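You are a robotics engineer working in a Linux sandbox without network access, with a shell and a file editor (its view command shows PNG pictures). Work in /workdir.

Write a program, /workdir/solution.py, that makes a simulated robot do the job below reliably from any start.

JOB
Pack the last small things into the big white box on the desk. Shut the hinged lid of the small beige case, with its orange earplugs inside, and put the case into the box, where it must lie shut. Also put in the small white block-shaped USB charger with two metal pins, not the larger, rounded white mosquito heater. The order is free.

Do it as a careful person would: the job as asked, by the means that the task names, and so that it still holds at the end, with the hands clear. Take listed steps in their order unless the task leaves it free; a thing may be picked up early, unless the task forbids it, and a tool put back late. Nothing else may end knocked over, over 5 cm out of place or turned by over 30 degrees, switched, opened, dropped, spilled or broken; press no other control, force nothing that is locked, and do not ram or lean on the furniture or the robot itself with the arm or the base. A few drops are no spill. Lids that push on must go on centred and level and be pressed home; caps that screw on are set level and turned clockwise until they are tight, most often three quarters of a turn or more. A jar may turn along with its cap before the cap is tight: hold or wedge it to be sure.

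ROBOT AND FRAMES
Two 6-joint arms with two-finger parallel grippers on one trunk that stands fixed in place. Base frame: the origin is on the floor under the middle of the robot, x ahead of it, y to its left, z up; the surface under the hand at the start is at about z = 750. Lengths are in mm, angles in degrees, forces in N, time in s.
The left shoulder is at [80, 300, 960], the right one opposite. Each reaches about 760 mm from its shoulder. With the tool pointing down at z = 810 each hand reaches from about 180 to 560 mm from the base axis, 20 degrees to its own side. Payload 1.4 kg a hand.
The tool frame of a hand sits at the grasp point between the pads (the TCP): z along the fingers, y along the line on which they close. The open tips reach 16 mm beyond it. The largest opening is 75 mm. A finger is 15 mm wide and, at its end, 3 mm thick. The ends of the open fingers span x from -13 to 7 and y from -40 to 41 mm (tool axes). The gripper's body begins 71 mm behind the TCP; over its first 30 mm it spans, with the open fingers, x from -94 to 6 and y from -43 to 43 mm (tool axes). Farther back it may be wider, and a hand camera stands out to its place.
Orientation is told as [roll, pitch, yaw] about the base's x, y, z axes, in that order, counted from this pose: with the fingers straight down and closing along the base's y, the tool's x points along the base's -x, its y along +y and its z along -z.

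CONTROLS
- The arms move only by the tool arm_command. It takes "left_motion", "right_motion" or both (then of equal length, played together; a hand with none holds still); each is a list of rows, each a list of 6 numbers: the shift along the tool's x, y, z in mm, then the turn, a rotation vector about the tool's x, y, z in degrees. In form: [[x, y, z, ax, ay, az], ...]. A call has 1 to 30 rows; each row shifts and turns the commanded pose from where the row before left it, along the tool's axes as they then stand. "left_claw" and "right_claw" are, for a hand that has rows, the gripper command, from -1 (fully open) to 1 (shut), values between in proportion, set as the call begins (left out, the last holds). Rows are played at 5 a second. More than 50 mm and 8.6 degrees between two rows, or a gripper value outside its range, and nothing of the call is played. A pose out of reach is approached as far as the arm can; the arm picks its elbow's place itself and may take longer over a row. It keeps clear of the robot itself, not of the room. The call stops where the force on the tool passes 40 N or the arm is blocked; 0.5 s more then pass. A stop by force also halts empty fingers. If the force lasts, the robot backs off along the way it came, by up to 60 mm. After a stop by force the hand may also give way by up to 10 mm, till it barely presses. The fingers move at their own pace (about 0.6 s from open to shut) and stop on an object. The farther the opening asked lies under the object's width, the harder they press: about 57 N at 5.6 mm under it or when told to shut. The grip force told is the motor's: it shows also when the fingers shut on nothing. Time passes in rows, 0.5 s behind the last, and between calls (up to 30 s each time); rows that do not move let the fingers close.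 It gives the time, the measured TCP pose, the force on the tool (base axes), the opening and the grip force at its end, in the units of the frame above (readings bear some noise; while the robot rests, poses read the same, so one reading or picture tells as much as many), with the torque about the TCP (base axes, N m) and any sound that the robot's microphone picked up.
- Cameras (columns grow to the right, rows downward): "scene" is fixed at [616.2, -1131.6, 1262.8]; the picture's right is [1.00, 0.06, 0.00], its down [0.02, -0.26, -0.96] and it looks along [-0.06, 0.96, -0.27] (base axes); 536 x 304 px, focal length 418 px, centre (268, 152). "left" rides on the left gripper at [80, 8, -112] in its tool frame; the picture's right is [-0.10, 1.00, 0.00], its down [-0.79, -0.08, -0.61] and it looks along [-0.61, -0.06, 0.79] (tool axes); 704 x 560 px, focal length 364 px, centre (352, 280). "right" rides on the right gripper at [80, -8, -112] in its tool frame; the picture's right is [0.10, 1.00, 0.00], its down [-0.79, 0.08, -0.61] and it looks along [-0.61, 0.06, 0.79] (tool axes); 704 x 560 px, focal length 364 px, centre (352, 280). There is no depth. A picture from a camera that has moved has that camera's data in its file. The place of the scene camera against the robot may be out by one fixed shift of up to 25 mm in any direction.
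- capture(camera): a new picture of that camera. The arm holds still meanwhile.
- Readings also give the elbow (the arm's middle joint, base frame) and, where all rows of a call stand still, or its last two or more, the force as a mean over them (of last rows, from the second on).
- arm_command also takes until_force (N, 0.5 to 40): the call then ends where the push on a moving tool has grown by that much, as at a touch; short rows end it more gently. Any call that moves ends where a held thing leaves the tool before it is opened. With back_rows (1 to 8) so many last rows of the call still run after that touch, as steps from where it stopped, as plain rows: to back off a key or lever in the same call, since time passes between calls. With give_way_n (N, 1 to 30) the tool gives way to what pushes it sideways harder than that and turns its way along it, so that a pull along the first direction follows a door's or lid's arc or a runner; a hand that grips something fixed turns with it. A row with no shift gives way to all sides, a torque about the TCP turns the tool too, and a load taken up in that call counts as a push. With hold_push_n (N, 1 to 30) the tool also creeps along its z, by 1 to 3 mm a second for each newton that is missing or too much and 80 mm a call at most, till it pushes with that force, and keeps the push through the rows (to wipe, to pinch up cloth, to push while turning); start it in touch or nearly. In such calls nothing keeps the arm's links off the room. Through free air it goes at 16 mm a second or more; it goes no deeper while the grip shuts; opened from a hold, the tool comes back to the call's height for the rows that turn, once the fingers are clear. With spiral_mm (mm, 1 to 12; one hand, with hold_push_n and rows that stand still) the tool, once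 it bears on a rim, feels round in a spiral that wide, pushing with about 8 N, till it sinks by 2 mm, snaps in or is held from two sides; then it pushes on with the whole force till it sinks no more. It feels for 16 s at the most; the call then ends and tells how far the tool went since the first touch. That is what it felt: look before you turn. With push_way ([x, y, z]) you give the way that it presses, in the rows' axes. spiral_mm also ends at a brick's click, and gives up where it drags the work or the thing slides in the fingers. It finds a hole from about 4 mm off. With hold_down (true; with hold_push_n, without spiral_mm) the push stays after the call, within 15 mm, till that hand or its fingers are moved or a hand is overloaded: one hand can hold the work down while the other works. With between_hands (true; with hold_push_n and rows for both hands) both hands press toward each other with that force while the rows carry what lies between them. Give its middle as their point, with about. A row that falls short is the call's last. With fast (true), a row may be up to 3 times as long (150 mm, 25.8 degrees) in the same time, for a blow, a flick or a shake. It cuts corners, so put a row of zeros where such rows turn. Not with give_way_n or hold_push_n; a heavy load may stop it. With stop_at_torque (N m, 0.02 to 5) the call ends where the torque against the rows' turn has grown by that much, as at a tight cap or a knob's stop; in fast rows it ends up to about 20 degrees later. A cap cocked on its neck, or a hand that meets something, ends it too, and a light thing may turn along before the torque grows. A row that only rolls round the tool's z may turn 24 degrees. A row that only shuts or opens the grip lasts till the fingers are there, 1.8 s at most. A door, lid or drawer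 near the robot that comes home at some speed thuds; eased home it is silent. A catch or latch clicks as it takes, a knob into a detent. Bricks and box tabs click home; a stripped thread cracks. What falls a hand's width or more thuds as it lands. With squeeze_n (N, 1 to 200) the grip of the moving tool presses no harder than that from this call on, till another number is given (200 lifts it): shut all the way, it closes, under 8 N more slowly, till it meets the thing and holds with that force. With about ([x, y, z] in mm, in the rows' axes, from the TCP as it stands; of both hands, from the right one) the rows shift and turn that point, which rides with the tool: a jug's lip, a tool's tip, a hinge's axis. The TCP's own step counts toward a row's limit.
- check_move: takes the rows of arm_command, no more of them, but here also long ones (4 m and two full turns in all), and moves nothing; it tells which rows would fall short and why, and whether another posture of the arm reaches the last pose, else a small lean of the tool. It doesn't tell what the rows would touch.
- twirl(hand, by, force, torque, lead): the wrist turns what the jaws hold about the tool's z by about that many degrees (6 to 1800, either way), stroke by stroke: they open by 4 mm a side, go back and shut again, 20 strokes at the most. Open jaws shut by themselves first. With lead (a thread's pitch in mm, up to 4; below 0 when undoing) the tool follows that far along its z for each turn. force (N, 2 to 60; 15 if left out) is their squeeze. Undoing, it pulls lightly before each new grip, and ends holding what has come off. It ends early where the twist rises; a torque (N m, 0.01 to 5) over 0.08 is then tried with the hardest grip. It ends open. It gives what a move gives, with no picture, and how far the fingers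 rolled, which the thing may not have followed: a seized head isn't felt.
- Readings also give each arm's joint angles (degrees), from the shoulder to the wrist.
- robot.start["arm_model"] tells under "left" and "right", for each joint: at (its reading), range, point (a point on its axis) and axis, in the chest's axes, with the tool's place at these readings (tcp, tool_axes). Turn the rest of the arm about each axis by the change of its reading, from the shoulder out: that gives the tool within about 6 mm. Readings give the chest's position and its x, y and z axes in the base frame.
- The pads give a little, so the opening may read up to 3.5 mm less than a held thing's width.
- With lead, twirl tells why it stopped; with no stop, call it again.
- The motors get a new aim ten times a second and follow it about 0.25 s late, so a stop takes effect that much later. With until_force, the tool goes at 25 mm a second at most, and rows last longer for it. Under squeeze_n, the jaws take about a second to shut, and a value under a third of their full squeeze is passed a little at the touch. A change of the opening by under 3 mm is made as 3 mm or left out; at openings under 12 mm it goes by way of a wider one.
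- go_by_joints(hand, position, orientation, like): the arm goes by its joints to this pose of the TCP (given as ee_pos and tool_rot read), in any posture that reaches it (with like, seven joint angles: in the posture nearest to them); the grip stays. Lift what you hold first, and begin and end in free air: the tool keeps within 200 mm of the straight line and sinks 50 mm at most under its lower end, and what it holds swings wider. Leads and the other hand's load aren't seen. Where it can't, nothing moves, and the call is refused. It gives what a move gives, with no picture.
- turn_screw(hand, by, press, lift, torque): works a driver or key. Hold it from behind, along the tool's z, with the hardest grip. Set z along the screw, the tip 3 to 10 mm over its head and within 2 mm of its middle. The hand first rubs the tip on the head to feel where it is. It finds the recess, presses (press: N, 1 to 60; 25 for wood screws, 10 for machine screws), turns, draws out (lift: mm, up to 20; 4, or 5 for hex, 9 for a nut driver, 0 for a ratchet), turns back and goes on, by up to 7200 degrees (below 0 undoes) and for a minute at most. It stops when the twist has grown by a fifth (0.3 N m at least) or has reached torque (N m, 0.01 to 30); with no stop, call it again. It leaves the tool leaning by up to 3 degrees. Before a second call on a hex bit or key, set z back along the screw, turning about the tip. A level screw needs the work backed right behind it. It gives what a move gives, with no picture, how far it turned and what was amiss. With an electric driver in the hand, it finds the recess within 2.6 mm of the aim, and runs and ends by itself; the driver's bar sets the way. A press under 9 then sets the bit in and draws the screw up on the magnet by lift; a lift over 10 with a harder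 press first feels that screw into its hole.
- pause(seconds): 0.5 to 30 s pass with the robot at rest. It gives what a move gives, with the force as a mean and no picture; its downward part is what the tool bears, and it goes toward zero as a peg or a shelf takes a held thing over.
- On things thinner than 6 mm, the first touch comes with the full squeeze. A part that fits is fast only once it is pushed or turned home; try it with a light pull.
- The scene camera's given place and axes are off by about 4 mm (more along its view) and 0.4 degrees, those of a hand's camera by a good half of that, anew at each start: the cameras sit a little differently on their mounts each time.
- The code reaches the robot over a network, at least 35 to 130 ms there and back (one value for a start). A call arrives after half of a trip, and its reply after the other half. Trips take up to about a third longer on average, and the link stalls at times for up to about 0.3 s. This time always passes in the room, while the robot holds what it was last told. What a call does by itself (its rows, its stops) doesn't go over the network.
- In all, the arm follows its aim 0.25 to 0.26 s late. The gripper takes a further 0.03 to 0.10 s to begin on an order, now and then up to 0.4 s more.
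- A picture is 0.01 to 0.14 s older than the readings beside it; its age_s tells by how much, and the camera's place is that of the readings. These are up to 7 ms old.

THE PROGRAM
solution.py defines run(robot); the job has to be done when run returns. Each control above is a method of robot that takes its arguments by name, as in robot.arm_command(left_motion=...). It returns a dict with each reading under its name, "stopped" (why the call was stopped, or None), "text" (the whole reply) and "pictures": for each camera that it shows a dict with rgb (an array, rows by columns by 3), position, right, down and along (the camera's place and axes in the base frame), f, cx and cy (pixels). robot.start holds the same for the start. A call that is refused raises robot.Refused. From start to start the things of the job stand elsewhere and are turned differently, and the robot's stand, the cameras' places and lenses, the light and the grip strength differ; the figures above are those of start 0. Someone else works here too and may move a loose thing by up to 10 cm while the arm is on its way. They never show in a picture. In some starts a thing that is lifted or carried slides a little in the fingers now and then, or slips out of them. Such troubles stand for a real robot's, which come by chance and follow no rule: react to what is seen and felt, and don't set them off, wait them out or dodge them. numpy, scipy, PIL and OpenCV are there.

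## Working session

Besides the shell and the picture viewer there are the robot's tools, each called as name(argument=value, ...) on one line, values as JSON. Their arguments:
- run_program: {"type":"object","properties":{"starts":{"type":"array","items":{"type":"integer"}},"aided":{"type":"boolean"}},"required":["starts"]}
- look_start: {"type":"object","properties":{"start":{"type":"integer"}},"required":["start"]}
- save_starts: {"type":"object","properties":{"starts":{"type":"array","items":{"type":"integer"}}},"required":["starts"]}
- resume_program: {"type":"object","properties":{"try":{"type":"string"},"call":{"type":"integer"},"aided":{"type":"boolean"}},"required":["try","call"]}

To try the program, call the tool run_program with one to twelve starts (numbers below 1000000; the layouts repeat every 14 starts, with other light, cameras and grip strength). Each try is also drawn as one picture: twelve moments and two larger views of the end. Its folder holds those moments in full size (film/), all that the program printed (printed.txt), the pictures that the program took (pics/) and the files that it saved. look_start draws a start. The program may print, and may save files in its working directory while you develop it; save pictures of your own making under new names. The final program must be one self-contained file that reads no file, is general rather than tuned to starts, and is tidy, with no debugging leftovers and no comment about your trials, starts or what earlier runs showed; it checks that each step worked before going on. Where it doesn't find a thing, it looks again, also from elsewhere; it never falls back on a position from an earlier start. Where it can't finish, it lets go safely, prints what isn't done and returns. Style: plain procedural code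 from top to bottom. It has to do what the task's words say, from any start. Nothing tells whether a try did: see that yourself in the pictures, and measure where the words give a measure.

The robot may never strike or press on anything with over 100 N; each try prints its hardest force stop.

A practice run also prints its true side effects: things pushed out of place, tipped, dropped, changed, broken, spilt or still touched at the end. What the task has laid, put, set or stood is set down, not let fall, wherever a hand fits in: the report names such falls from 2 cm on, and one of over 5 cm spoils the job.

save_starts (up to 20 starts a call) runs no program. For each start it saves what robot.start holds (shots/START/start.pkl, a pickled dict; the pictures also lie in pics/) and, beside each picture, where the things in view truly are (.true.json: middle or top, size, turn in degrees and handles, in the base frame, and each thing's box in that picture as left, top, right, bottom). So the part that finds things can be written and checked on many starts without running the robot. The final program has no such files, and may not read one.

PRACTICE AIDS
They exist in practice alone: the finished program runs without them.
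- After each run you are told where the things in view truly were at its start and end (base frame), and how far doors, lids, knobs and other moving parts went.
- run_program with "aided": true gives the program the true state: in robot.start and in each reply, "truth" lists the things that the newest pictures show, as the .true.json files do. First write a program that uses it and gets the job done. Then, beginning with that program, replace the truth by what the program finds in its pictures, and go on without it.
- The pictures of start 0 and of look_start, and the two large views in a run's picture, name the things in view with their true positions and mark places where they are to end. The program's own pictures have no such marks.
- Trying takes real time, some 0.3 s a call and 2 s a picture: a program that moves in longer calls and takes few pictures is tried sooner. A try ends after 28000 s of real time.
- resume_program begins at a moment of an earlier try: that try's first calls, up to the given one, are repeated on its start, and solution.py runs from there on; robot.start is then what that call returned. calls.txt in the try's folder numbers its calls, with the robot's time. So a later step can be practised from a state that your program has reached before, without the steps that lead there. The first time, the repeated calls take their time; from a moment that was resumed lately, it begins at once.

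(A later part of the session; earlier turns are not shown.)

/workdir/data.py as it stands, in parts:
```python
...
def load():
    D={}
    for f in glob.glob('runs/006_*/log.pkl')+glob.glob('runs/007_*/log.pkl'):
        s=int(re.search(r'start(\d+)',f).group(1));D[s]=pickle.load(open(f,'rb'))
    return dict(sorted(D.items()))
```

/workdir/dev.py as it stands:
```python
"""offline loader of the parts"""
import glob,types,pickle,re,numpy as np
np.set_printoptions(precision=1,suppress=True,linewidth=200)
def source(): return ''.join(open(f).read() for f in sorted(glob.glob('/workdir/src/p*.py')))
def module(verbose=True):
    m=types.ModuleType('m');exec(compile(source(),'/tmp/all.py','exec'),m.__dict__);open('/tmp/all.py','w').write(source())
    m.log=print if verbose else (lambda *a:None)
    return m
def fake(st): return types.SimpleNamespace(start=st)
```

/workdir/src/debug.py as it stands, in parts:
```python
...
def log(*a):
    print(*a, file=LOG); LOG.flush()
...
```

```bash
cd /workdir && cat src/p5_task.py
```

```text
# ---------------------------------------------------------------- shutting the lid

def still_there(arm, name, thing):
    """A last look from above a thing. Gives its best known state, or None if it has moved."""
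    view = look(arm)
    seen = view["things"].get(name)
    if seen is None or seen["score"] < 0.8:
        seen = fit_thing(view, camera_of(arm, view), thing["shape"], thing["state"])
    change = seen["state"] - thing["state"]
    log(" still there", np.round(change, 1), np.round(seen["score"], 2))  #D
    if seen["score"] < 0.3 or np.linalg.norm(change[:2]) > 10 or abs(wrap(change[2], 180)) > 12:
        return None
    arm["things"][name] = seen if seen["score"] > 0.8 and seen["shape"] == thing["shape"] else thing
    return arm["things"][name]


def plan_lid(arm, case):
    """A path of the shut fingertips that comes down behind the lid and follows it round its hinge.

    An upright lid is only tipped over, by its top, as the light case slides away from a push
    lower down. Fingers that overhang it would press on its edge and jam it, so they lean along
    the hinge or away from the lid where the arm can reach that.
    """
    origin, axes = on_desk(case["state"][:3])
    lid = max(case["state"][3], 0)
    last, radius = (52, 35) if lid > 72 else (0, 28)
    angles = np.radians(np.r_[lid, np.linspace(lid, last, int((lid - last) / 14) + 2)])
    above = np.r_[np.interp(lid, [30, 90], [22, 30]), [11] * (len(angles) - 1)]
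    arc = np.c_[above * np.sin(angles) - radius * np.cos(angles), 0 * angles,
                above * np.cos(angles) + radius * np.sin(angles)]
    arc[0, 2] = max(arc[0, 2], arc[1, 2])
    tips = (HINGE + arc) @ axes.T + origin + np.clip(case["state"][4], -3, 3) * UP
    tips = np.r_[[np.r_[tips[0, :2], DESK + 85]], tips]
    turns, leans, rolls = np.mgrid[-180:180:15, 10:41:10, -15:16:15].reshape(3, -1)
    R = tool_axes(case["state"][2] + turns, leans, rolls)[:, None]
    q, reached = solve(arm, tips - R @ FINGERTIP, R)
    overhang = np.degrees(np.arcsin(R[:, 0, :, 2] @ axes[:, 0]))
    cost = (np.maximum(overhang, 0) / 5 * (lid > 60) + leans / 20 + np.abs(rolls) / 15
            + np.maximum(45 - q[..., 2].min(1), 0) / 10)
    cost[~reached.all(1) | (clearance(arm, q, 0, "case").min(1) < 8)] = np.inf
    best = cost.argmin()
    log(" lid plan", turns[best], leans[best], rolls[best], np.round(overhang[best]), np.round(cost[best], 1), np.round(q[best][:, 2].min()))  #D
    return (q[best], last) if cost[best] < 7.5 else None


def push_lid(arm, case, plan):
    """One stroke on the lid. Where that lays the lid down, it is pressed till its catch clicks."""
    path, last = plan
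    if not (travel(arm, path[0], 0) and settle(arm, 4) and still_there(arm, "case", case)):
        return
    arm["clicked"] = False
    if play(arm, path[1:2], step=12.0) and settle(arm, 3.5) and follow(arm, path[2:], 8.0) and last == 0:
        p, R = true_chain(arm, path[-1], arm["cal"])[:2]
        for q in solve(arm, p - np.outer([6, 12, 20, 30], UP), R, path[-1])[0]:
            if arm["clicked"] or not play(arm, [q], step=8.0):
                break
    lift_clear(arm, 50)
    arm["things"]["case"] = dict(case, state=np.r_[case["state"][:3], last, 0])


# ---------------------------------------------------------------- picking up

def plan_grip(arm, thing, rough=False):
    """Joint angles from above a thing down to a grip across it, and the width of that grip.

    The hand leans as it will in the box, so that the thing arrives there level, and takes the
    case ahead of its middle, so that it comes to lie nearer the robot than the fingers do.
    A rough grip, which only serves to shift the thing on the desk, may also be askew.
    """
    size, state, name = SIZES[thing["shape"]], thing["state"], thing["shape"].split()[-1]
    sides = [0, 180] if (thing["shape"] == "charger" and not rough) or state[3] > SHUT else [0, 180, 90, -90]
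    twists, aheads = ([0, -22, 22], [0, -9]) if rough else ([0], [AHEAD * (name == "case")])
    options = np.meshgrid(sides, [50, 41, 35, 28, 20, 10, 0, -10, -20], twists, aheads)
    turns, leans, twists, aheads = np.reshape(options, (4, -1))
    over_pins = (turns % 180 != 0) & (thing["shape"] == "charger")
    widths = np.where(turns % 180 == 0, size[1], size[0] + PIN_LENGTH * over_pins)
    R = tool_axes(state[2] + turns + twists, leans)[:, None]
    pads = (np.r_[state[:2], DESK + np.clip(state[4], -4, 5) + size[2] - 4.5 - 2 * (state[3] > SHUT)]
            + aheads[:, None] * turn(UP, state[2] + turns)[..., 0])
    q, reached = solve(arm, pads[:, None] + np.outer([58, 32, 16, 0], UP) - R @ PAD, R)
    gaps = np.array([clearance(arm, path, min(width + 26, 75), name).min() for path, width in zip(q, widths)])
    cost = (np.abs(leans - (25 if rough else 50)) / 10 + (turns % 180 != 0) * 1.5 + np.maximum(16 - gaps, 0) / 1.5
            + 5 * over_pins + np.abs(twists) / 4 + np.abs(aheads) / 3)
    cost[~reached.all(1) | (gaps < (4 if rough else 11))] = np.inf
    best = cost.argmin()
    log(" grip plan", turns[best], leans[best], twists[best], aheads[best], np.round(cost[best], 1), np.round(gaps[best]))  #D
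    return (q[best], widths[best]) if np.isfinite(cost[best]) else None


def holds(arm):
    return arm["load"] is not None and grip_width(arm) > 15


def pick_up(arm, name, thing, rough=False):
    """Grips a thing and lifts it. Tells whether it is held."""
    plan = plan_grip(arm, thing, rough)
    if plan is None or not travel(arm, plan[0][0], min(plan[1] + 26, 75)):
        return False
    thing = still_there(arm, name, thing)
    plan = thing and plan_grip(arm, thing, rough)
    if plan is None:
        return False
    path, width = plan
    if not (travel(arm, path[1], min(width + 26, 75), name) and settle(arm)
            and play(arm, path[2:], step=10.0) and settle(arm)):
        lift_clear(arm)
        return False
    set_grip(arm, 0, squeeze_n=35)
    set_grip(arm, 0)
    p, R = hand_pose(arm)
    origin, axes = on_desk(thing["state"][:3])
    size = np.add(SIZES[thing["shape"]], [2 * PIN_LENGTH * (thing["shape"] == "charger"), 0, 0])
    block = np.mgrid[-0.5:0.6:0.5, -0.5:0.6:0.5, 0:2].reshape(3, -1).T * size
    arm["load"], arm["taken"] = (block @ axes.T + origin + thing["state"][4] * UP - p) @ R, (name, thing, path)
    if not (holds(arm) and (rough or abs(grip_width(arm) + 1.5 - width) < 7)):
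        release(arm)
        return False
    del arm["things"][name]
    if play(arm, path[-2::-1], step=15.0) and holds(arm):
        return True
    set_down(arm)
    return False


def release(arm):
    set_grip(arm, min(grip_width(arm) + 20, 75))
    arm["load"] = None
    lift_clear(arm)


def free_place(arm, thing, path, least):
    """The way down to the nearest roomy place on the desk, at least so far from where a thing lay, and the shift."""
    foot, heading, _ = near_wall(arm)
    p, R = true_chain(arm, path, arm["cal"])[:2]
    places = foot + np.mgrid[-170:-109:30, -150:61:30, :1].reshape(3, -1).T @ turn(UP, heading).T
    shifts = np.r_[np.zeros((1, 3)), places - on_desk(thing["state"][:3])[0]]
    paths, reached = solve(arm, p + shifts[:, None], R, path)
    room, distance = clearance(arm, paths[:, :3], 75).min(1), np.linalg.norm(shifts, axis=1)
    best = (distance + 300 * (distance < least) + 30 * np.maximum(20 - room, 0) + 1e5 * ~reached.all(1)).argmin()
    log(" place", np.round(shifts[best]), np.round(room[best]))  #D
    return paths[best], shifts[best]


def set_down(arm, least=0):
    """Sets what the hand still holds back on the desk, at least so far from where it lay."""
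    for _ in range(4):
        if not holds(arm):
            arm["load"] = None
            return
        name, thing, path = arm["taken"]
        path, shift = free_place(arm, thing, path, least)
        if travel(arm, path[0]):
            settle(arm)
            play(arm, path[1:], step=10.0)
            release(arm)
            arm["things"][name] = dict(thing, state=thing["state"] + np.r_[shift[:2], 0, 0, 0])
        else:
            lift_clear(arm, 30)


def shift_to_middle(arm, name, thing):
    """Moves a thing that lies awkwardly toward the open desk before the box."""
    if pick_up(arm, name, thing, rough=True):
        set_down(arm, 40)


# ---------------------------------------------------------------- setting down in the box

def near_wall(arm):
    """The middle of the foot of the wall that faces the robot, its inward heading and its length."""
    box = arm["boxes"][-1]
    k = int(np.round(wrap(-box[2]) / 90)) % 4
    heading = wrap(box[2] + 90 * k)
    return on_desk(box)[0] - turn(UP, heading)[:, 0] * BOX[k % 2] / 2, heading, BOX[1 - k % 2]


def way_in(spot):
    """Joint angles from over the rim down to the spot: the shoulder lowers the hand and the wrist keeps its lean."""
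    return spot + np.outer([14, 11.5, 9, 7, 5, 3.5, 2.2, 1, 0], [0, -1, 0, 1, 0, 0])


def load_foot(arm, q):
    """The middle of the underside of the load."""
    p, R = true_chain(arm, q, arm["cal"])[:2]
    return p + R @ arm["load"][::2].mean(0)


def plan_spot(arm, lane, width, margin):
    """Joint angles that bring the load low in the box, a lane's distance from the wall on the arm's side.

    The hand dips in with the near wall between its body and its camera; the margin is for its
    front part. Where reach is to spare, the elbow bends more and the margin grows.
    """
    foot, heading, length = near_wall(arm)
    frame = turn(UP, heading)
    along = arm["side"] * (length / 2 - lane)
    front = np.r_[spheres_of(arm, width)[:, 2] > -95, [False] * 5]

    def limits(x):
        q, spare = x[:6], x[6]
        gaps = sphere_gaps(arm, way_in(q)[4:], width).min(0) - np.where(front, margin + spare, 7)
        slant = 100 * true_chain(arm, q, arm["cal"])[1][2, 1]
        depth, _, drop = (load_foot(arm, q) - foot) @ frame - [55, along, CONTENTS]
        return np.r_[gaps, depth, drop, 14 - slant, 14 + slant]

    def cost(x):
        _, aside, drop = (load_foot(arm, x[:6]) - foot) @ frame - [0, along, CONTENTS]
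        return (drop ** 2 / 16 + aside ** 2 / 2 - 0.45 * x[2] - 0.5 * x[6]) / 20

    def improve(x):
        bounds = np.clip(x[:6, None] + [-9, 9], arm["range"][:, :1], arm["range"][:, 1:])
        return minimize(cost, x, method="SLSQP", bounds=[*bounds, (0, 4)],
                        constraints={"type": "ineq", "fun": limits}, options={"maxiter": 40, "ftol": 1e-3}).x

    leans, depths, heights = np.mgrid[42:63:4, 60:100:6, 50:85:8].reshape(3, -1)
    asides = np.full(len(leans), arm["side"] * (length / 2 - max(lane, 75)))
    seeds = solve(arm, foot + np.c_[depths, asides, heights] @ frame.T, tool_axes(heading, leans))[0]
    seeds = sorted(np.c_[seeds, 0 * leans], key=lambda x: load_foot(arm, x[:6])[2] - 4 * min(limits(x).min(), 0))
    for x in sorted((improve(improve(seed)) for seed in seeds[:3]), key=cost):
        log("  spot", np.round(load_foot(arm, x[:6])), np.round(x), np.round(limits(x).min(), 1))  #D
        if (limits(x).min() > -1 and load_foot(arm, x[:6])[2] < HIGHEST_RELEASE - 3
                and clearance(arm, way_in(x[:6]), width).min() > 2):
            return x[:6]
    return None


def sight_rim(arm, spot):
    """Measures the box afresh from a little way before the spot and from right above it.

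    Tells whether it was seen there, standing about where it was thought to be.
    """
    (foot, heading, _), seen = near_wall(arm), False
    p, R = true_chain(arm, way_in(spot)[0], arm["cal"])[:2]
    frame = turn(UP, heading)
    before = solve(arm, p + frame @ [-100, 0, 45], turn(frame[:, 1], 6) @ R, spot)[0]
    for q in (before, way_in(spot)[0] + [0, -2, 0, 2, 0, 0]):
        if not (travel(arm, q) and rest(arm, 1.0) and holds(arm)):
            return False
        seen = look(arm)["box seen"] or seen
        if np.linalg.norm(near_wall(arm)[0] - foot) > 20:
            return False
    return seen


def lower_in(arm, spot, width):
    """Lowers the load from over the rim to the spot and lets go, unless the hand is held up too high."""
    path = way_in(spot)
    heights = true_chain(arm, path, arm["cal"])[0][:, 2]
    log(" entry", np.round(true_chain(arm, path[[0, 4, 8]], arm["cal"])[0]).tolist(), np.round(clearance(arm, path, width)), np.round(spot))  #D
    free = follow(arm, path[1:], 5.0)
    for _ in range(3):
        if not (rest(arm, 1.0) and free and holds(arm)) or hand_pose(arm)[0][2] < heights[-1] + 4:
            break
        free = follow(arm, path[-1:], 5.0)
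    height = hand_pose(arm)[0][2]
    log(" down", free, np.round(hand_pose(arm)[0], 1), np.round(clearance(arm, joints(arm), width), 1))  #D
    arrived = not holds(arm) or (height < heights[-1] + 15 and load_foot(arm, joints(arm))[2] < HIGHEST_RELEASE)
    if arrived:
        set_grip(arm, width)
        arm["load"] = None
    for _ in range(3):
        if follow(arm, path[heights > hand_pose(arm)[0][2] + 5][::-1], 8.0):
            break
    return arrived


def put_in_box(arm, lane):
    """Carries the load into the box and sets it down. Tells whether it left the hand in there."""
    width, margin = min(grip_width(arm) + 9, 75), 8
    for _ in range(5):
        spot = plan_spot(arm, lane, width, margin) if holds(arm) else None
        if spot is None:
            break
        spot = plan_spot(arm, lane, width, margin) if sight_rim(arm, spot) else None
        if spot is not None and travel(arm, way_in(spot)[0]) and rest(arm, 1.0) and holds(arm):
            if lower_in(arm, spot, width):
                return True
            margin += 4
    return False


def peek(arm, lane, earlier=None):
    """The floor of the box as seen from above a lane, as a map of colours with 2 mm to the pixel."""
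    foot, heading, length = near_wall(arm)
    if earlier and earlier["stand"] == len(arm["boxes"]):
        q = earlier["q"]
    else:
        target = foot + turn(UP, heading) @ [85, arm["side"] * (length / 2 - lane), CONTENTS]
        q = aim_camera(arm, target, 300, heading - 120 * arm["side"], 0)
    if q is None or not travel(arm, q, 0):
        return None
    view = look(arm)
    origin, axes = on_desk(arm["boxes"][-1])
    half = BOX / 2 - 8
    grid = np.mgrid[-half[0]:half[0]:2, -half[1]:half[1]:2, 20:21][..., 0].transpose(1, 2, 0)
    pixels = project(view, camera_of(arm, view), grid @ axes.T + origin)
    colours = sample(cv2.GaussianBlur(view["rgb"], (0, 0), 1.5), pixels)
    return {"q": q, "stand": len(arm["boxes"]), "colours": np.log(colours + 10),
            "shown": sample(view["free"], pixels) > 0.99}


def news_in_box(arm, lane, before):
    """The areas (mm2) of what has come into the box since an earlier peek, and of what is orange in that.

    Both are zero where the two peeks differ by more than one thing can account for.
    """
    after = peek(arm, lane, before)
    if before is None or after is None:
        return 0, 0
    shown = before["shown"] & after["shown"]
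    olds = [np.roll(before["colours"], shift, (0, 1)) for shift in np.mgrid[-4:5, -4:5].reshape(2, -1).T]
    olds = [old + np.median((after["colours"] - old)[shown], axis=0) for old in olds]
    old, window = min(olds, key=lambda old: np.abs(after["colours"] - old)[shown].sum()), np.ones((5, 5), np.uint8)
    change = np.maximum(after["colours"] - cv2.dilate(old, window), cv2.erode(old, window) - after["colours"]).max(-1)
    new = cv2.morphologyEx(np.uint8(change * shown > 0.1), cv2.MORPH_OPEN, window[:3, :3]) > 0
    redness = after["colours"][..., 0] - after["colours"][..., 1]
    orange = new & (redness > np.median(redness[shown]) + 0.4)
    log(" news", 4 * new.sum(), 4 * orange.sum())  #D
    PEEKS.append((before, after, new))  #D
    return (4 * new.sum(), 4 * orange.sum()) if 4 * new.sum() < 8000 else (0, 0)


# ---------------------------------------------------------------- the job

def park(arm):
    """Puts down whatever the hand holds and takes it back to where it began."""
    set_down(arm)
    for _ in range(3):
        if travel(arm, arm["home"], None if holds(arm) else 75):
            break
        lift_clear(arm)


def fetch(arm, helper, name):
    """The other hand brings a thing that the packing hand cannot see or get at. Tells whether it found it."""
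    park(arm)
    helper["things"] = dict(arm["things"])
    thing = examine(helper, name) if len(helper["views"]) >= 5 or survey(helper) else None
    if thing:
        shift_to_middle(helper, name, thing)
        arm["things"][name] = helper["things"].get(name, thing)
    park(helper)
    return thing is not None


def pack(arm, helper, name):
    """Gets one thing into the box, trying again after whatever goes wrong. Gives what is amiss, or None."""
    before, heading, presses, carried, placed = peek(arm, LANES[name]), None, 0, False, False
    for _ in range(14):
        if holds(arm) or holds(helper):
            break
        thing = examine(arm, name, heading)
        if thing is None:
            new, orange = news_in_box(arm, LANES[name], before) if carried else (0, 0)
            if placed or new > 400:
                return "the case lies open in the box" if name == "case" and orange > 150 else None
            if not fetch(arm, helper, name):
                return f"the {name} was not found"
            continue
        to_shut = name == "case" and (thing["state"][3] > SHUT or (not arm["clicked"] and presses < 2))
        plan = plan_lid(arm, thing) if to_shut else plan_grip(arm, thing)
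        if plan is None:
            if plan_grip(arm, thing, rough=True):
                shift_to_middle(arm, name, thing)
            else:
                fetch(arm, helper, name)
        elif to_shut:
            presses += thing["state"][3] <= SHUT
            push_lid(arm, thing, plan)
            heading = bearing(arm, thing["state"])
            heading += wrap(thing["state"][2] + 90 - heading, 180)
        elif pick_up(arm, name, thing):
            carried, placed = True, put_in_box(arm, LANES[name])
            set_down(arm)
            new, orange = news_in_box(arm, LANES[name], before) if placed else (0, 0)
            if new > 400 and name not in arm["things"]:
                return "the case lies open in the box" if name == "case" and orange > 150 else None
    return f"the {name} is not in the box"


def run(robot):
    """The right hand packs; the left one only fetches what the right one cannot get at."""
    arm, helper = new_arm(robot, "right"), new_arm(robot, "left")
    amiss = {name: f"the {name} is not in the box" for name in LANES}
    try:
        if survey(arm):
            for name in LANES:
                amiss[name] = pack(arm, helper, name)
        else:
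            amiss["box"] = "the box was not found"
    except robot.Refused as refusal:
        amiss["refusal"] = f"the robot refused a move ({refusal})"
    park(helper)
    park(arm)
    faults = [fault for fault in amiss.values() if fault]
    print("Not done: " + "; ".join(faults) if faults else "The charger and the shut case are in the box.")
```

```bash
cd /workdir && cat src/p1_geometry.py src/debug.py
```

```text
"""Shut the earplug case and pack it and the USB charger into the white box.

The arm's readings are off by some degrees, so the box, whose size is known, serves as a
calibration target: every picture that shows its edges refines a model of where the hand
really is. Things are found by fitting their outlines, and moves are checked against a
sphere model of the hand before they are made. Lengths are in mm, angles in degrees.
"""
import cv2
import numpy as np
from scipy.optimize import least_squares, minimize
from scipy.spatial.transform import Rotation

DESK = 750.0
UP = np.array([0.0, 0.0, 1.0])
BOX = np.array([228.0, 303.0, 125.0])
WALL = 3.0
CONTENTS = 20.0  # about how high the things in the box lie
HIGHEST_RELEASE = DESK + CONTENTS + 40
TRAY = (41.5, 53.5, 15.0)  # the lower half of the case
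LID = (41.5, 53.5, 5.5)
HINGE = np.array([21.0, 0.0, 15.0])
BLOCK = (36.0, 28.0, 26.0)  # the charger without its pins
PIN_LENGTH = 16.0
SHUT = 7.0  # the lid's angle up to which it looks shut
LANES = {"case": 113.0, "charger": 42.0}  # how far from the box's side wall each is set down
AHEAD = 10.0  # how far beyond its middle the case is gripped

JOINTS = [0, 1, 3, 4, 5, 6]
# Expected size of each calibration term: the joints' offsets, gains and bends, the
# camera's shift and turn on its mount, and the height and tilt of the stand.
CAL_SPREAD = np.r_[0.01, 3, 3, 4, 3, 4, 0.4, 1, 1, 1, 0.5, 0.3, 0.1, 0.5, 0.5, 0.4, 0.2, 0.1,
                   1.3, 1.3, 1.3, 0.2, 0.2, 0.2, 10, 1.2, 1.2]


# ---------------------------------------------------------------- geometry and kinematics

def turn(axis, degrees):
    """Rotation matrices about one unit axis."""
    a = np.radians(np.asarray(degrees, float))[..., None, None]
    x, y, z = axis
    k = np.array([[0, -z, y], [z, 0, -x], [-y, x, 0]])
    return np.eye(3) + np.sin(a) * k + (1 - np.cos(a)) * (k @ k)


def rotation(vector):
    return Rotation.from_rotvec(np.radians(vector)).as_matrix()


def rotation_vector(matrix):
    return np.degrees(Rotation.from_matrix(matrix).as_rotvec())


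def flip(matrix):
    return np.swapaxes(matrix, -1, -2)


def apply(matrix, vector):
    return (matrix @ np.asarray(vector)[..., None])[..., 0]


def wrap(angle, period=360.0):
    return (angle + period / 2) % period - period / 2


def tool_axes(heading, lean, roll=0.0):
    """Tool axes with the fingers leaning from straight down toward the heading."""
    return turn(UP, heading) @ turn((0, 1, 0), -np.asarray(lean)) @ turn((1, 0, 0), roll) @ np.diag([-1.0, 1, -1])


def on_desk(place):
    """Origin and axes of something that stands on the desk at (x, y, yaw)."""
    place = np.asarray(place, float)
    return place[..., :3] * [1, 1, 0] + DESK * UP, turn(UP, place[..., 2])


def new_arm(robot, hand):
    """All that is known of one arm: its joints, its calibration, what it has seen and what it holds."""
    model = robot.start["arm_model"][hand]
    side = 1 if hand == "left" else -1
    chest = np.array(robot.start["chest position"])
    axes = np.array(model["axis"])[JOINTS]
    arm = {"robot": robot, "hand": hand, "side": side, "reply": robot.start,
           "at": np.array(model["at"])[JOINTS], "range": np.array(model["range"], float)[JOINTS],
           "points": np.array(model["point"])[JOINTS] + chest,
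           "axes": axes / np.linalg.norm(axes, axis=1)[:, None],
           "tcp": np.array(model["tcp"]) + chest,
           "tool": Rotation.from_matrix(np.array(model["tool_axes"]).T).as_matrix(),
           "middle": np.array([-20.0 * side, 45, 60, 45, 90, 0]),
           "cal": np.zeros(len(CAL_SPREAD)), "views": [], "boxes": [], "things": {}, "load": None,
           "cost": 0.0, "wood": -0.4, "clicked": False}
    arm["range"] += [2, -2]
    arm["range"][2, 0] = 28  # the elbow is never stretched straight
    arm["home"] = arm["goal"] = arm["aim"] = joints(arm)
    arm["slack"] = arm["offset"] = np.zeros(6)
    return arm


def joints(arm):
    return np.array(arm["reply"][arm["hand"] + "_joint angles"])[JOINTS]


def grip_width(arm):
    return arm["reply"][arm["hand"] + "_grip_width"]


def chain(arm, q):
    """The tool's pose as the robot reads it at joint angles q, and each joint's point and axis."""
    R = np.broadcast_to(np.eye(3), q.shape[:-1] + (3, 3))
    t = np.zeros(q.shape[:-1] + (3,))
    points, axes = [], []
    for i, (point, axis) in enumerate(zip(arm["points"], arm["axes"])):
        points.append(R @ point + t)
        axes.append(R @ axis)
        R = R @ turn(axis, q[..., i] - arm["at"][i])
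        t = points[-1] - R @ point
    return R @ arm["tcp"] + t, R @ arm["tool"], np.stack(points, -2), np.stack(axes, -2)


def true_chain(arm, q, cal):
    """The same as chain, but where the arm really is according to a calibration."""
    u = (q - arm["middle"]) / 45
    p, R, points, axes = chain(arm, q + cal[:6] + cal[6:12] * u + cal[12:18] * u * u)
    tilt = rotation([cal[25], cal[26], 0])
    pivot = np.array([500, 0, DESK])
    shift = pivot - tilt @ pivot + cal[24] * UP
    return p @ tilt.T + shift, tilt @ R, points @ tilt.T + shift, axes @ tilt.T


def hand_pose(arm):
    """Where the tool really is now."""
    return true_chain(arm, joints(arm), arm["cal"])[:2]


def joint_step(arm, q, p, R, damping, spare_elbow=False):
    """How far the tool at q is from the poses (p, R), and the change of the joints that leads there.

    A nearly straight elbow can be spared, since moving it sets the whole arm swaying.
    """
    p_now, R_now, points, axes = true_chain(arm, q, arm["cal"])
    twist = rotation_vector((R @ flip(R_now)).reshape(-1, 3, 3)).reshape(p_now.shape)
    error = np.concatenate([p - p_now, 120 * np.radians(twist)], -1)
    J = np.concatenate([np.cross(axes, p_now[..., None, :] - points), 120 * axes], -1)
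    if spare_elbow:
        J[2] *= np.clip((q[2] - 35) / 15, 0, 1)
    step = np.linalg.solve(J @ flip(J) + damping ** 2 * np.eye(6), J @ error[..., None])[..., 0]
    return np.abs(error).max(-1), np.degrees(step)


def solve(arm, p, R, seed=None):
    """Joint angles that really bring the tool to the poses (p, R), and whether they do."""
    q = np.zeros(np.broadcast_shapes(np.shape(p)[:-1], np.shape(R)[:-2]) + (6,))
    q += arm["middle"] if seed is None else seed
    for _ in range(40):
        miss, step = joint_step(arm, q, p, R, 2)
        if miss.max() < 0.05:
            break
        step *= np.minimum(1, 20 / (np.abs(step).max(-1, keepdims=True) + 1e-9))
        q = np.clip(q + step, *arm["range"].T)
    return q, miss < 0.5




import pickle, time
np.set_printoptions(precision=1, suppress=True, linewidth=200)
LOG = open("log.txt", "w")
DUMP = []
PEEKS = []
def log(*a):
    print(*a, file=LOG); LOG.flush()
def truth_of(r):
    o = ""
    for t in r.get("truth", []):
        n = t["name"]
        if "lid" in n and "case" in n: o += " lid %.0f" % t["now"]
        elif "beige" in n or "usb charger" in n or "big white" in n:
            o += " %s %s y%.0f t%.0f" % (n.split()[-1], "%.0f,%.0f,%.0f" % tuple(t["centre"]), t["yaw"], t["tilt"])
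    return o
KNOWN = ("stopped", "text", "time_s", "truth", "pictures", "chest", "left", "right")
def trace(arm):
    r = arm["reply"]; h = arm["hand"]
    extra = {k: v for k, v in r.items() if not k.startswith(KNOWN)}
    DUMP.append(("move", h, arm["aim"], {k: v for k, v in r.items() if k not in ("text", "pictures")}))
    log("   >%d t%.0f" % (len(DUMP), r["time_s"]), np.round(hand_pose(arm)[0], 1), "F", np.round(r[h + "_wrist_force"]), "w", r[h + "_grip_width"], r[h + "_grip_force"], truth_of(r), extra or "", r["stopped"] or "")
    if r["stopped"]: print("t%.0f" % r["time_s"], r["stopped"][:150])
def trace_view(arm, view):
    DUMP.append(("look", arm["hand"], arm["cal"], list(arm["boxes"]), view["things"], arm["load"]))
    log("   @%d LOOK" % len(DUMP), view["box seen"], {n: (t["shape"][:4], np.round(t["state"], 1), round(float(t["score"]), 2)) for n, t in view["things"].items()})
main = run
def run(robot):
    try:
        main(robot)
    finally:
        pickle.dump(({k: v for k, v in robot.start.items() if k != "pictures"}, DUMP), open("dump.pkl", "wb"))
        pickle.dump(PEEKS, open("peeks.pkl", "wb"))
```

```bash
cd /workdir && ls runs | tail -30; cat t42.py; cat sm.py; cat pk.py
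```

```text
033_start1067
033_start123456
033_start20481
033_start500003
033_start52
033_start53
033_start54
033_start55
033_start654321
033_start77777
033_start888888
033_start999999
034_start58
034_start59
034_start67
034_start69
034_start81
034_start83
034_start95
034_start97
035_start100
035_start109
035_start111
035_start123
035_start125
035_start72
035_start86
035_start87
036_start72
037_start72
from dev import *
import sys
m=module(False)
d=sys.argv[1];a,b=map(int,sys.argv[2:4])
st,D=pickle.load(open(d+'/dump.pkl','rb'));arm=m.new_arm(fake(st),'right')
for i,x in enumerate(D):
    if x[0]=='look': arm['cal'],arm['boxes'],arm['load']=x[2],x[3],x[5];continue
    if a<=i+1<=b:
        arm['reply']=x[3];q=m.joints(arm)
        print(i+1,'t%.1f'%x[3]['time_s'],'aim',x[2],'q-aim',q-x[2],m.hand_pose(arm)[0].round(),'F',np.round(x[3]['right_wrist_force']),'gap %.0f'%m.clearance(arm,q,x[3]['right_grip_width']),(x[3]['stopped'] or '')[:18])
print(arm['cal'][:18].reshape(3,6))
"""one line a start from a run's dump"""
import sys,glob,pickle,re,numpy as np
for d in sorted(glob.glob('runs/%s_*'%sys.argv[1]),key=lambda d:int(d.split('start')[1])):
    st,D=pickle.load(open(d+'/dump.pkl','rb'));L=open(d+'/log.txt').read()
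    o=d.split('_')[1]+' t%d'%[x for x in D if x[0]=='move'][-1][3]['time_s']
    o+=' lid%d grip%d entry%d'%(L.count('lid plan'),L.count('grip plan')//2,L.count(' entry'))
    last={};prev=None;ev=[]
    for i,x in enumerate(D):
        if x[0]!='move':continue
        r=x[3];h=x[1]
        if r['stopped']: ev.append('%d:%s'%(i+1,re.sub(r'^stopped.*?: ','',r['stopped'])[:28]))
        for t in r.get('truth',[]):
            n=t['name']
            k='case' if 'beige' in n else 'chg' if 'usb charger' in n else 'box' if 'big white' in n else None
            if not k: continue
            c=np.array(t['centre'])
            if k in last and r[h+'_grip_force']<10 and prev[h+'_grip_force']>10 and last[k][0][2]>775 and c[0]>625 and abs(last[k][0][2]-c[2])>0.5 and k!='box': ev.append('%s rel %d,%d,%d'%(k,*last[k][0]))
            if k in last and np.linalg.norm(c[:2]-last[k][0][:2])>(8 if k=='box' else 25) and c[2]<(775 if k!='box' else 999) and last[k][0][2]<(775 if k!='box' else 999): ev.append('%d:%s MOVED %d,%d'%(i+1,k,*c[:2]))
            last[k]=(c,t)
        prev=r
    print(o,' '.join('%s %d,%d,%d t%d'%(k,*c,t['tilt']) for k,(c,t) in sorted(last.items()) if k!='box' or abs(c[0]-736)>1.5),'|',*ev,'| news',re.findall(r'news (\d+ \d+)',L))
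import sys,glob,cv2,numpy as np
ims=[]
for d in sys.argv[1:]:
    f=sorted(glob.glob(d+'/pics/*_right.png'))[-1]
    im=cv2.imread(f)[:330,130:620];im=np.uint8(np.clip(im*(200/np.percentile(im,97)),0,255))
    ims.append(cv2.putText(cv2.resize(im,None,fx=.75,fy=.75,interpolation=cv2.INTER_AREA),d.split('_')[1],(3,16),0,.5,(0,255,255)))
while len(ims)%4: ims.append(ims[0]*0)
cv2.imwrite('m.png',np.concatenate([np.concatenate(ims[i:i+4],1) for i in range(0,len(ims),4)],0))
```

```bash
cd /workdir && grep -n "entry\|down\|follow\|stop\|force" runs/035_start72/log.txt | tail -50; grep -n " entry" -A32 runs/035_start72/log.txt | tail -45
```

```text
161:  follow [1.6 1.7 3.3] [-0.1  0.1  0.1 -0.1  0.   0. ]
163:  follow [-0.5 -0.1 -0.2] [-0.1  0.1 -0.  -0.1  0.   0.1]
165:  follow [-1.3 -0.4 -4.2] [-0.1 -0.  -0.1 -0.2  0.1  0.2]
167:  follow [ 1.4 -0.5 -0.7] [-0.  -0.1  0.1 -0.   0.1  0.3]
169:  follow [-2.6 -1.  -6.9] [-0.  -0.3 -0.2 -0.1  0.1  0.4]
171:  follow [0.9 0.2 3.4] [-0.1 -0.2 -0.2 -0.   0.   0.4]
173:  follow [1.3 0.4 7.4] [-0.1  0.1 -0.2 -0.1  0.   0.5]
176:  follow [-0.  -0.1  0.2] [-0.1  0.2 -0.3 -0.  -0.   0.6]
178: down True [676.6 -62.7 794.3] 6.8
181:  follow [1.2 0.1 0.4] [-0.1  0.1 -0.2  0.1 -0.1  0.6]
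183:  follow [ 1.1  0.1 -2.4] [-0.1 -0.1 -0.   0.3 -0.2  0.6]
185:  follow [-0.4  1.   2.8] [-0.1  0.1 -0.   0.2 -0.2  0.6]
187:  follow [ 0.2  0.2 -1.2] [-0.1 -0.   0.   0.3 -0.2  0.5]
189:  follow [-1.3 -0.4 -2. ] [-0.2 -0.1  0.   0.1 -0.3  0.5]
191:  follow [-0.2  0.  -1.6] [-0.2 -0.2  0.2  0.  -0.3  0.4]
193:  follow [1.6 0.8 0.8] [-0.2 -0.2  0.4  0.2 -0.3  0.4]
195:  follow [-2.7 -1.  -0.9] [-0.2 -0.1  0.2 -0.1 -0.3  0.3]
251: entry [[649.0, -135.0, 910.0], [666.0, -128.0, 836.0], [671.0, -125.0, 793.0]] [15. 13. 13. 11.  9.  8.  8.  9.  7.] [ 21.  70.  45.  15. 113.  12.]
253:  follow [-0.9 -1.  -0.5] [ 0.   0.  -0.  -0.1  0.  -0. ]
255:  follow [ 0.1 -0.6 -3.6] [ 0.1 -0.2  0.1 -0.2  0.1 -0. ]
257:  follow [ 0.8 -0.3 -2.2] [ 0.1 -0.4  0.2 -0.1  0.1  0. ]
259:  follow [-1.1 -1.2  0.6] [ 0.2 -0.3  0.2 -0.4  0.2  0.1]
261:  follow [-0.7  0.2 -2.4] [ 0.2 -0.4  0.3 -0.4  0.2  0.1]
263:  follow [1.4 0.1 4.7] [ 0.2 -0.2  0.5 -0.5  0.3  0.1]
265:  follow [3.2 0.5 5.4] [ 0.2 -0.1  0.6 -0.2  0.4  0.1]
267:  follow [ 6.1  1.5 12.4] [ 0.3  0.3  0.9  0.1  0.4 -0. ]
270:  follow [ 6.7  2.4 11.1] [ 0.3  0.6  1.2  0.7  0.3 -0.2]
273:  follow [ 8.3  2.3 11.3] [ 0.3  0.7  1.6  1.5  0.1 -0.3]
276:  follow [ 8.   2.6 10.4] [ 0.2  0.9  1.8  2.5 -0.3 -0.5]
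277: down True [ 678.6 -122.9  803.6] 8.4
279:   >115 t191 [ 676.8 -123.   790.9] F [10.  4.  0.] w 37.4 0.0  {'stops so far': '1, the hardest at 40 N'} stopped in row 2 (right hand): the force on the tool passed its limit at 40 N (the readings are from after the stop); the commanded pose is now the measured one
280:   >116 t192 [ 663.  -127.6  794.1] F [-10.  -4.   1.] w 37.4 0.1  {'stops so far': '1, the hardest at 40 N'} 
281:  follow [-6.9 -1.8 -7.6] [-0.1 -0.1 -0.5 -0.4 -0.1 -0. ]
282:   >117 t194 [ 665.8 -126.6  807.6] F [ 5.  1. -2.] w 37.4 0.0  {'stops so far': '1, the hardest at 40 N'} 
283:  follow [-3.1 -0.4 -4.3] [-0.1 -0.2 -0.5 -0.8 -0.  -0. ]
284:   >118 t195 [ 666.5 -126.4  823.6] F [ 9.  5. -1.] w 37.4 0.1  {'stops so far': '1, the hardest at 40 N'} 
285:  follow [-1.1  0.4  0.7] [-0.1 -0.1 -0.5 -1.   0.1 -0. ]
286:   >119 t196 [ 666.1 -127.8  831.8] F [ 2.  2. -2.] w 37.4 0.1  {'stops so far': '1, the hardest at 40 N'} 
287:  follow [ 0.3 -0.2 -3.8] [-0.  -0.4 -0.3 -1.   0.2  0. ]
288:   >120 t197 [ 665.  -127.1  853.5] F [ 6.  3. -1.] w 37.4 0.1  {'stops so far': '1, the hardest at 40 N'} 
289:  follow [2.1 1.6 1.1] [-0.  -0.4  0.1 -0.9  0.3  0. ]
290:   >121 t199 [ 658.9 -129.6  864.4] F [-1.  0. -2.] w 37.4 0.0  {'stops so far': '1, the hardest at 40 N'} 
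291:  follow [-0.6  0.6 -4.7] [-0.1 -0.7  0.2 -1.   0.4  0. ]
292:   >122 t200 [ 656.2 -131.1  892.3] F [ 4.  2. -1.] w 37.4 0.0  {'stops so far': '1, the hardest at 40 N'} 
293:  follow [1.7 1.1 2.5] [-0.1 -0.7  0.5 -0.9  0.4  0.1]
294:   >123 t202 [ 647.5 -134.4  909.2] F [-4. -1. -3.] w 37.4 0.1  {'stops so far': '1, the hardest at 40 N'} 
295:  follow [-1.2  0.2 -1. ] [-0.1 -0.8  0.7 -1.2  0.5 -0. ]
297:   >124 t205 [ 646.2 -133.6  952.1] F [8. 3. 1.] w 0.7 0.0  {'stops so far': '1, the hardest at 40 N'} 
303:   >126 t207 [396.3 303.2 884.5] F [-1.  0.  1.] w 75.1 0.0  {'stops so far': '1, the hardest at 40 N'} 
305:   >127 t212 [ 366.7 -302.9  887. ] F [-0.  1.  1.] w 74.7 0.0  {'stops so far': '1, the hardest at 40 N'} 
179-   >68 t110 [677.7 -62.2 794.2] F [-1.  1.  2.] w 62.2 0.2   
180-   >69 t112 [677.2 -62.7 803.2] F [ 6.  2. -2.] w 62.2 0.0   
181-  follow [1.2 0.1 0.4] [-0.1  0.1 -0.2  0.1 -0.1  0.6]
182-   >70 t113 [676.2 -63.2 810.7] F [ 6.  2. -3.] w 62.2 0.0   
183-  follow [ 1.1  0.1 -2.4] [-0.1 -0.1 -0.   0.3 -0.2  0.6]
184-   >71 t114 [673.5 -62.9 827. ] F [-9. -5. -1.] w 62.2 0.0   
185-  follow [-0.4  1.   2.8] [-0.1  0.1 -0.   0.2 -0.2  0.6]
186-   >72 t115 [672.5 -64.5 835.7] F [10.  5. -1.] w 62.2 0.0   
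187-  follow [ 0.2  0.2 -1.2] [-0.1 -0.   0.   0.3 -0.2  0.5]
188-   >73 t116 [668.3 -66.4 851.8] F [-3. -2. -3.] w 62.2 0.0   
189-  follow [-1.3 -0.4 -2. ] [-0.2 -0.1  0.   0.1 -0.3  0.5]
--
251: entry [[649.0, -135.0, 910.0], [666.0, -128.0, 836.0], [671.0, -125.0, 793.0]] [15. 13. 13. 11.  9.  8.  8.  9.  7.] [ 21.  70.  45.  15. 113.  12.]
252-   >100 t170 [ 653.6 -133.2  889.3] F [-7. -2.  0.] w 27.4 30.0   
253-  follow [-0.9 -1.  -0.5] [ 0.   0.  -0.  -0.1  0.  -0. ]
254-   >101 t172 [ 659.6 -130.8  865.5] F [-7. -3.  1.] w 27.4 30.1   
255-  follow [ 0.1 -0.6 -3.6] [ 0.1 -0.2  0.1 -0.2  0.1 -0. ]
256-   >102 t173 [ 663.7 -129.1  850.2] F [4. 2. 1.] w 27.4 30.3   
257-  follow [ 0.8 -0.3 -2.2] [ 0.1 -0.4  0.2 -0.1  0.1  0. ]
258-   >103 t175 [ 664.6 -128.7  836.2] F [-4. -1. -0.] w 27.4 30.4   
259-  follow [-1.1 -1.2  0.6] [ 0.2 -0.3  0.2 -0.4  0.2  0.1]
260-   >104 t176 [ 666.9 -126.5  820.5] F [0. 1. 1.] w 27.4 30.3   
261-  follow [-0.7  0.2 -2.4] [ 0.2 -0.4  0.3 -0.4  0.2  0.1]
262-   >105 t178 [ 670.3 -126.1  816.6] F [-4. -2.  1.] w 27.4 29.8   
263-  follow [1.4 0.1 4.7] [ 0.2 -0.2  0.5 -0.5  0.3  0.1]
264-   >106 t179 [ 673.1 -125.3  807.1] F [3. 1. 2.] w 27.4 30.2   
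265-  follow [3.2 0.5 5.4] [ 0.2 -0.1  0.6 -0.2  0.4  0.1]
266-   >107 t180 [ 676.7 -123.9  805.6] F [2. 0. 3.] w 27.4 30.2   
267-  follow [ 6.1  1.5 12.4] [ 0.3  0.3  0.9  0.1  0.4 -0. ]
268-   >108 t182 [ 676.7 -123.9  805.6] F [1. 1. 3.] w 27.4 30.2   
269-   >109 t183 [ 677.3 -123.   804.3] F [-2. -1.  3.] w 27.4 29.7   
270-  follow [ 6.7  2.4 11.1] [ 0.3  0.6  1.2  0.7  0.3 -0.2]
271-   >110 t185 [ 677.3 -123.   804.3] F [-2. -1.  3.] w 27.4 29.4   
272-   >111 t186 [ 678.9 -123.1  804.5] F [ 2. -0.  3.] w 27.4 29.6   
273-  follow [ 8.3  2.3 11.3] [ 0.3  0.7  1.6  1.5  0.1 -0.3]
274-   >112 t187 [ 678.9 -123.1  804.5] F [1. 1. 3.] w 27.4 30.2   
275-   >113 t188 [ 678.6 -122.9  803.6] F [7. 3. 3.] w 27.4 30.0   
276-  follow [ 8.   2.6 10.4] [ 0.2  0.9  1.8  2.5 -0.3 -0.5]
277- down True [ 678.6 -122.9  803.6] 8.4
278-   >114 t190 [ 679.6 -121.8  809.1] F [-9. -3.  1.] w 37.4 0.0   
279-   >115 t191 [ 676.8 -123.   790.9] F [10.  4.  0.] w 37.4 0.0  {'stops so far': '1, the hardest at 40 N'} stopped in row 2 (right hand): the force on the tool passed its limit at 40 N (the readings are from after the stop); the commanded pose is now the measured one
280-   >116 t192 [ 663.  -127.6  794.1] F [-10.  -4.   1.] w 37.4 0.1  {'stops so far': '1, the hardest at 40 N'} 
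281-  follow [-6.9 -1.8 -7.6] [-0.1 -0.1 -0.5 -0.4 -0.1 -0. ]
282-   >117 t194 [ 665.8 -126.6  807.6] F [ 5.  1. -2.] w 37.4 0.0  {'stops so far': '1, the hardest at 40 N'} 
283-  follow [-3.1 -0.4 -4.3] [-0.1 -0.2 -0.5 -0.8 -0.  -0. ]
```

```bash
cd /workdir && python3 t42.py runs/035_start72 100 118; grep -n "" runs/035_start72/calls.txt | sed -n 108,120p | cut -c1-400
```

```text
100 t170.1 aim [ 21.1  59.4  45.1  26.3 112.9  11.9] q-aim [ 0.  -0.8  0.3  0.6  0.2 -0.2] [ 654. -133.  889.] F [-7. -2.  0.] gap 12 
101 t171.8 aim [ 21.1  62.   45.   23.6 113.   11.9] q-aim [-0.  -0.2 -0.3  0.9  0.1 -0.2] [ 660. -131.  866.] F [-7. -3.  1.] gap 14 
102 t173.4 aim [ 21.1  63.7  45.1  21.6 113.   11.9] q-aim [-0.  -0.  -0.4  0.7  0.1 -0.2] [ 664. -129.  850.] F [4. 2. 1.] gap 15 
103 t174.9 aim [ 21.2  65.6  45.3  19.7 113.1  11.9] q-aim [-0.1 -0.5 -0.2  1.1  0.  -0.3] [ 665. -129.  836.] F [-4. -1. -0.] gap 11 
104 t176.3 aim [ 21.2  67.1  45.3  17.9 113.1  12. ] q-aim [-0.  -0.  -0.5  1.2 -0.  -0.3] [ 667. -127.  820.] F [0. 1. 1.] gap 7 
105 t177.7 aim [ 21.2  68.3  45.4  16.5 113.2  12. ] q-aim [-0.1 -0.6 -0.5  1.1 -0.2 -0.4] [ 670. -126.  817.] F [-4. -2.  1.] gap 8 
106 t179.0 aim [ 21.3  69.7  45.5  15.3 113.3  12. ] q-aim [-0.2 -1.  -0.   0.  -0.2 -0.4] [ 673. -125.  807.] F [3. 1. 2.] gap 9 
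107 t180.4 aim [ 21.3  70.8  45.6  14.5 113.3  12. ] q-aim [-0.2 -1.5 -0.5 -0.3 -0.1 -0. ] [ 677. -124.  806.] F [2. 0. 3.] gap 11 
108 t181.9 aim [ 21.3  70.8  45.6  14.5 113.3  12. ] q-aim [-0.2 -1.5 -0.5 -0.3 -0.1 -0. ] [ 677. -124.  806.] F [1. 1. 3.] gap 11 
109 t183.1 aim [ 21.3  71.2  45.9  14.9 113.3  11.9] q-aim [-0.1 -1.8 -0.5 -1.4  0.1  0.1] [ 677. -123.  804.] F [-2. -1.  3.] gap 10 
110 t184.6 aim [ 21.3  71.2  45.9  14.9 113.3  11.9] q-aim [-0.1 -1.8 -0.5 -1.4  0.1  0.1] [ 677. -123.  804.] F [-2. -1.  3.] gap 10 
111 t185.8 aim [ 21.3  71.5  46.2  15.5 113.2  11.7] q-aim [-0.1 -1.9 -1.  -2.4  0.4  0.2] [ 679. -123.  804.] F [ 2. -0.  3.] gap 9 
112 t187.3 aim [ 21.3  71.5  46.2  15.5 113.2  11.7] q-aim [-0.1 -1.9 -1.  -2.4  0.4  0.2] [ 679. -123.  804.] F [1. 1. 3.] gap 9 
113 t188.5 aim [ 21.3  71.7  46.6  16.3 113.   11.6] q-aim [-0.  -2.3 -0.6 -4.   0.9  0.3] [ 679. -123.  804.] F [7. 3. 3.] gap 8 
114 t189.9 aim [ 21.3  71.7  46.6  16.3 113.   11.6] q-aim [ 0.1 -3.  -0.1 -4.5  1.   0.1] [ 680. -122.  809.] F [-9. -3.  1.] gap 11 
115 t190.9 aim [ 21.3  66.7  46.9  21.3 112.7  11.5] q-aim [  0.1   1.6   5.3 -15.6   1.4   0.3] [ 677. -123.  791.] F [10.  4.  0.] gap 2 stopped in row 2 (
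116 t192.0 aim [ 21.1  69.9  45.1  16.3 112.9  11.7] q-aim [ 0.2 -0.9  1.6  0.3  0.5  0. ] [ 663. -128.  794.] F [-10.  -4.   1.] gap 4 
117 t193.8 aim [ 21.   67.1  44.6  17.  112.8  11.6] q-aim [0.2 1.3 0.3 1.4 0.2 0.1] [ 666. -127.  808.] F [ 5.  1. -2.] gap 6 
118 t194.9 aim [ 21.   65.7  44.5  18.  112.9  11.7] q-aim [0.2 0.9 0.6 1.2 0.1 0. ] [ 666. -126.  824.] F [ 9.  5. -1.] gap 8 
[[-0.   1.6 -1.2  8.   0.4  1.1]
 [-0.4 -0.7 -1.  -1.1 -0.1  0.1]
 [-0.1 -0.   0.8 -0.  -0.1 -0.1]]
108:108 181.9 s pause
109:109 183.1 s arm_command
110:110 184.6 s pause
111:111 185.8 s arm_command
112:112 187.3 s pause
113:113 188.5 s arm_command
114:114 189.9 s arm_command
115:115 190.9 s arm_command
116:116 192.0 s arm_command
117:117 193.8 s arm_command
118:118 194.9 s arm_command
119:119 196.1 s arm_command
120:120 197.4 s arm_command
```

```bash
cd /workdir && cat > t43.py <<'E'
"""joint lag at the bottom of each way in"""
import sys,glob,pickle,re,numpy as np
np.set_printoptions(precision=1,suppress=True,linewidth=200)
J=[0,1,3,4,5,6]
for n in sys.argv[1:]:
  for d in sorted(glob.glob('runs/%s_*'%n),key=lambda d:int(d.split('start')[1])):
    st,D=pickle.load(open(d+'/dump.pkl','rb'));L=open(d+'/log.txt').read().splitlines()
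    for i,l in enumerate(L):
        if l.startswith(' entry'):
            k=next(j for j in range(i,len(L)) if L[j].startswith(' down'))
            fol=[j for j in range(i,k) if L[j].startswith('  follow')]
            out=[]
            for j in fol[7:]:
                c=int(re.search(r'>(\d+)',L[j-1]).group(1));x=D[c-1]
                lag=np.array(x[3][x[1]+'_joint angles'])[J]-x[2]
                dz=float(re.findall(r'-?\d+\.?\d*',L[j])[2])
                out.append('dz%.0f s%.1f e%.1f w%.1f'%(dz,lag[1],lag[2],lag[3]))
            print(d.split('start')[1],int(d.split('start')[1])%14,' | '.join(out))
E
python3 t43.py 031 033 035
```

```text
40 12 dz4 s-0.9 e0.7 w-0.2 | dz3 s-1.3 e1.6 w-0.9
40 12 dz-0 s-1.3 e1.9 w-0.5
41 13 dz2 s-1.3 e1.1 w0.4
41 13 dz2 s-1.4 e1.8 w0.0
42 0 dz1 s-0.6 e0.1 w0.2
42 0 dz4 s-1.3 e0.9 w0.1
43 1 dz4 s-1.3 e1.0 w-0.2 | dz-2 s-1.1 e1.3 w-0.7
43 1 dz6 s-1.5 e1.2 w-0.5 | dz0 s-1.5 e1.8 w-1.2
44 2 dz-0 s-0.3 e-0.2 w0.9
44 2 dz3 s-0.9 e0.1 w0.6
45 3 dz-3 s-1.6 e2.8 w-0.9
45 3 dz3 s-1.3 e1.5 w0.2
46 4 dz1 s1.3 e-3.9 w2.7
46 4 dz-0 s-0.8 e0.5 w0.5
47 5 dz-0 s-0.1 e-1.0 w1.0
47 5 dz2 s-0.3 e-0.7 w1.1
48 6 dz1 s-1.2 e-0.7 w1.0
48 6 dz2 s-0.2 e-1.0 w1.2
49 7 dz2 s-0.5 e-2.2 w1.9
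49 7 dz3 s0.1 e-1.6 w2.0
50 8 dz1 s-0.9 e0.3 w0.3
50 8 dz3 s-0.4 e-0.8 w1.3
51 9 dz-1 s-0.4 e-0.0 w0.6
51 9 dz-1 s-0.8 e0.5 w0.7
52 10 dz3 s-1.5 e1.2 w0.7
52 10 dz3 s-0.8 e0.6 w0.3
53 11 dz-4 s-0.5 e0.2 w0.3
53 11 dz-2 s-0.8 e0.5 w0.8
54 12 dz2 s-1.7 e2.1 w-0.5
54 12 dz-3 s0.6 e-1.7 w1.2
55 13 dz3 s-2.1 e2.8 w-1.1
55 13 dz-1 s0.7 e-2.5 w1.4
1067 3 dz4 s-1.1 e0.8 w0.3
1067 3 dz-1 s1.6 e-3.7 w2.6
20481 13 dz4 s-1.8 e2.1 w-0.1 | dz-2 s-1.4 e1.9 w0.1
20481 13 dz-3 s0.3 e-1.2 w1.3
77777 7 dz-7 s0.3 e-1.2 w1.3
77777 7 dz2 s0.0 e-1.5 w1.6
123456 4 dz-2 s-0.3 e-0.3 w0.9
123456 4 dz3 s0.2 e-1.4 w1.4
500003 7 dz1 s-2.7 e3.9 w-1.6
500003 7 dz6 s-1.9 e2.2 w-0.8 | dz2 s-2.1 e2.9 w-1.5
654321 3 dz2 s-1.8 e1.7 w0.2
654321 3 dz-1 s-0.9 e0.7 w0.9
888888 0 dz4 s-1.0 e0.6 w0.0
888888 0 dz4 s-0.3 e-0.9 w0.9
999999 7 dz-4 s-0.1 e-0.5 w1.3
999999 7 dz-4 s-0.0 e-0.4 w1.8
72 2 dz7 s-1.5 e0.9 w0.1 | dz0 s-1.2 e1.2 w-0.2
72 2 dz12 s-1.5 e-0.5 w-0.3 | dz11 s-1.8 e-0.5 w-1.4 | dz11 s-1.9 e-1.0 w-2.4 | dz10 s-2.3 e-0.6 w-4.0
86 2 dz3 s-2.7 e4.5 w-1.0
86 2 dz6 s-1.8 e2.1 w-0.4 | dz5 s-1.7 e1.6 w-0.6 | dz4 s-2.0 e2.1 w-2.0 | dz5 s-2.2 e2.0 w-1.8
87 3 dz-1 s-1.3 e1.5 w-0.4
87 3 dz2 s-1.8 e2.2 w-0.6
100 2 dz4 s-1.2 e1.2 w-0.5 | dz-0 s-0.9 e1.1 w-0.5
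100 2 dz4 s-0.9 e-0.5 w0.8 | dz4 s-0.8 e-0.5 w-0.8 | dz4 s-0.7 e-1.0 w-1.2 | dz5 s-0.7 e-1.4 w-1.5
109 11 dz0 s-2.5 e4.0 w-1.5
109 11 dz-2 s-0.9 e1.3 w0.1
111 13 dz-1 s-1.4 e1.3 w0.3
111 13 dz-0 s-1.3 e0.9 w1.0
123 11 dz4 s-0.8 e-0.2 w1.1
123 11 dz1 s-0.6 e-0.1 w1.1
125 13 dz-7 s1.4 e-4.8 w2.1
125 13 dz6 s-0.8 e-1.1 w1.9 | dz-2 s-1.3 e0.8 w0.8
```

```bash
cd /workdir && python3 pk.py runs/035_* && cat t39.py | head -30
```

```text
from dev import *
import sys
m=module(False)
for d in sorted(sum([glob.glob('runs/%s_*'%a) for a in sys.argv[1:]],[]),key=lambda d:int(d.split('start')[1])):
    L=open(d+'/log.txt').read()
    st,D=pickle.load(open(d+'/dump.pkl','rb'))
    sp=re.findall(r'spot \[([^\]]*)\] \[([^\]]*)\][^\n]*\n(?:(?!  spot)[^\n]*\n)*? entry',L)
    x=[x for x in D if x[0]=='look' and x[1]=='right'][-1]
    print(d[5:],' | '.join(' '.join(a.replace('.','').split())+' q '+' '.join(b.replace('.','').split()) for a,b in sp[:2]),'box',x[3][-1][:2].round(),'cal',x[2][[1,2,3,24,26]].round(1))
```

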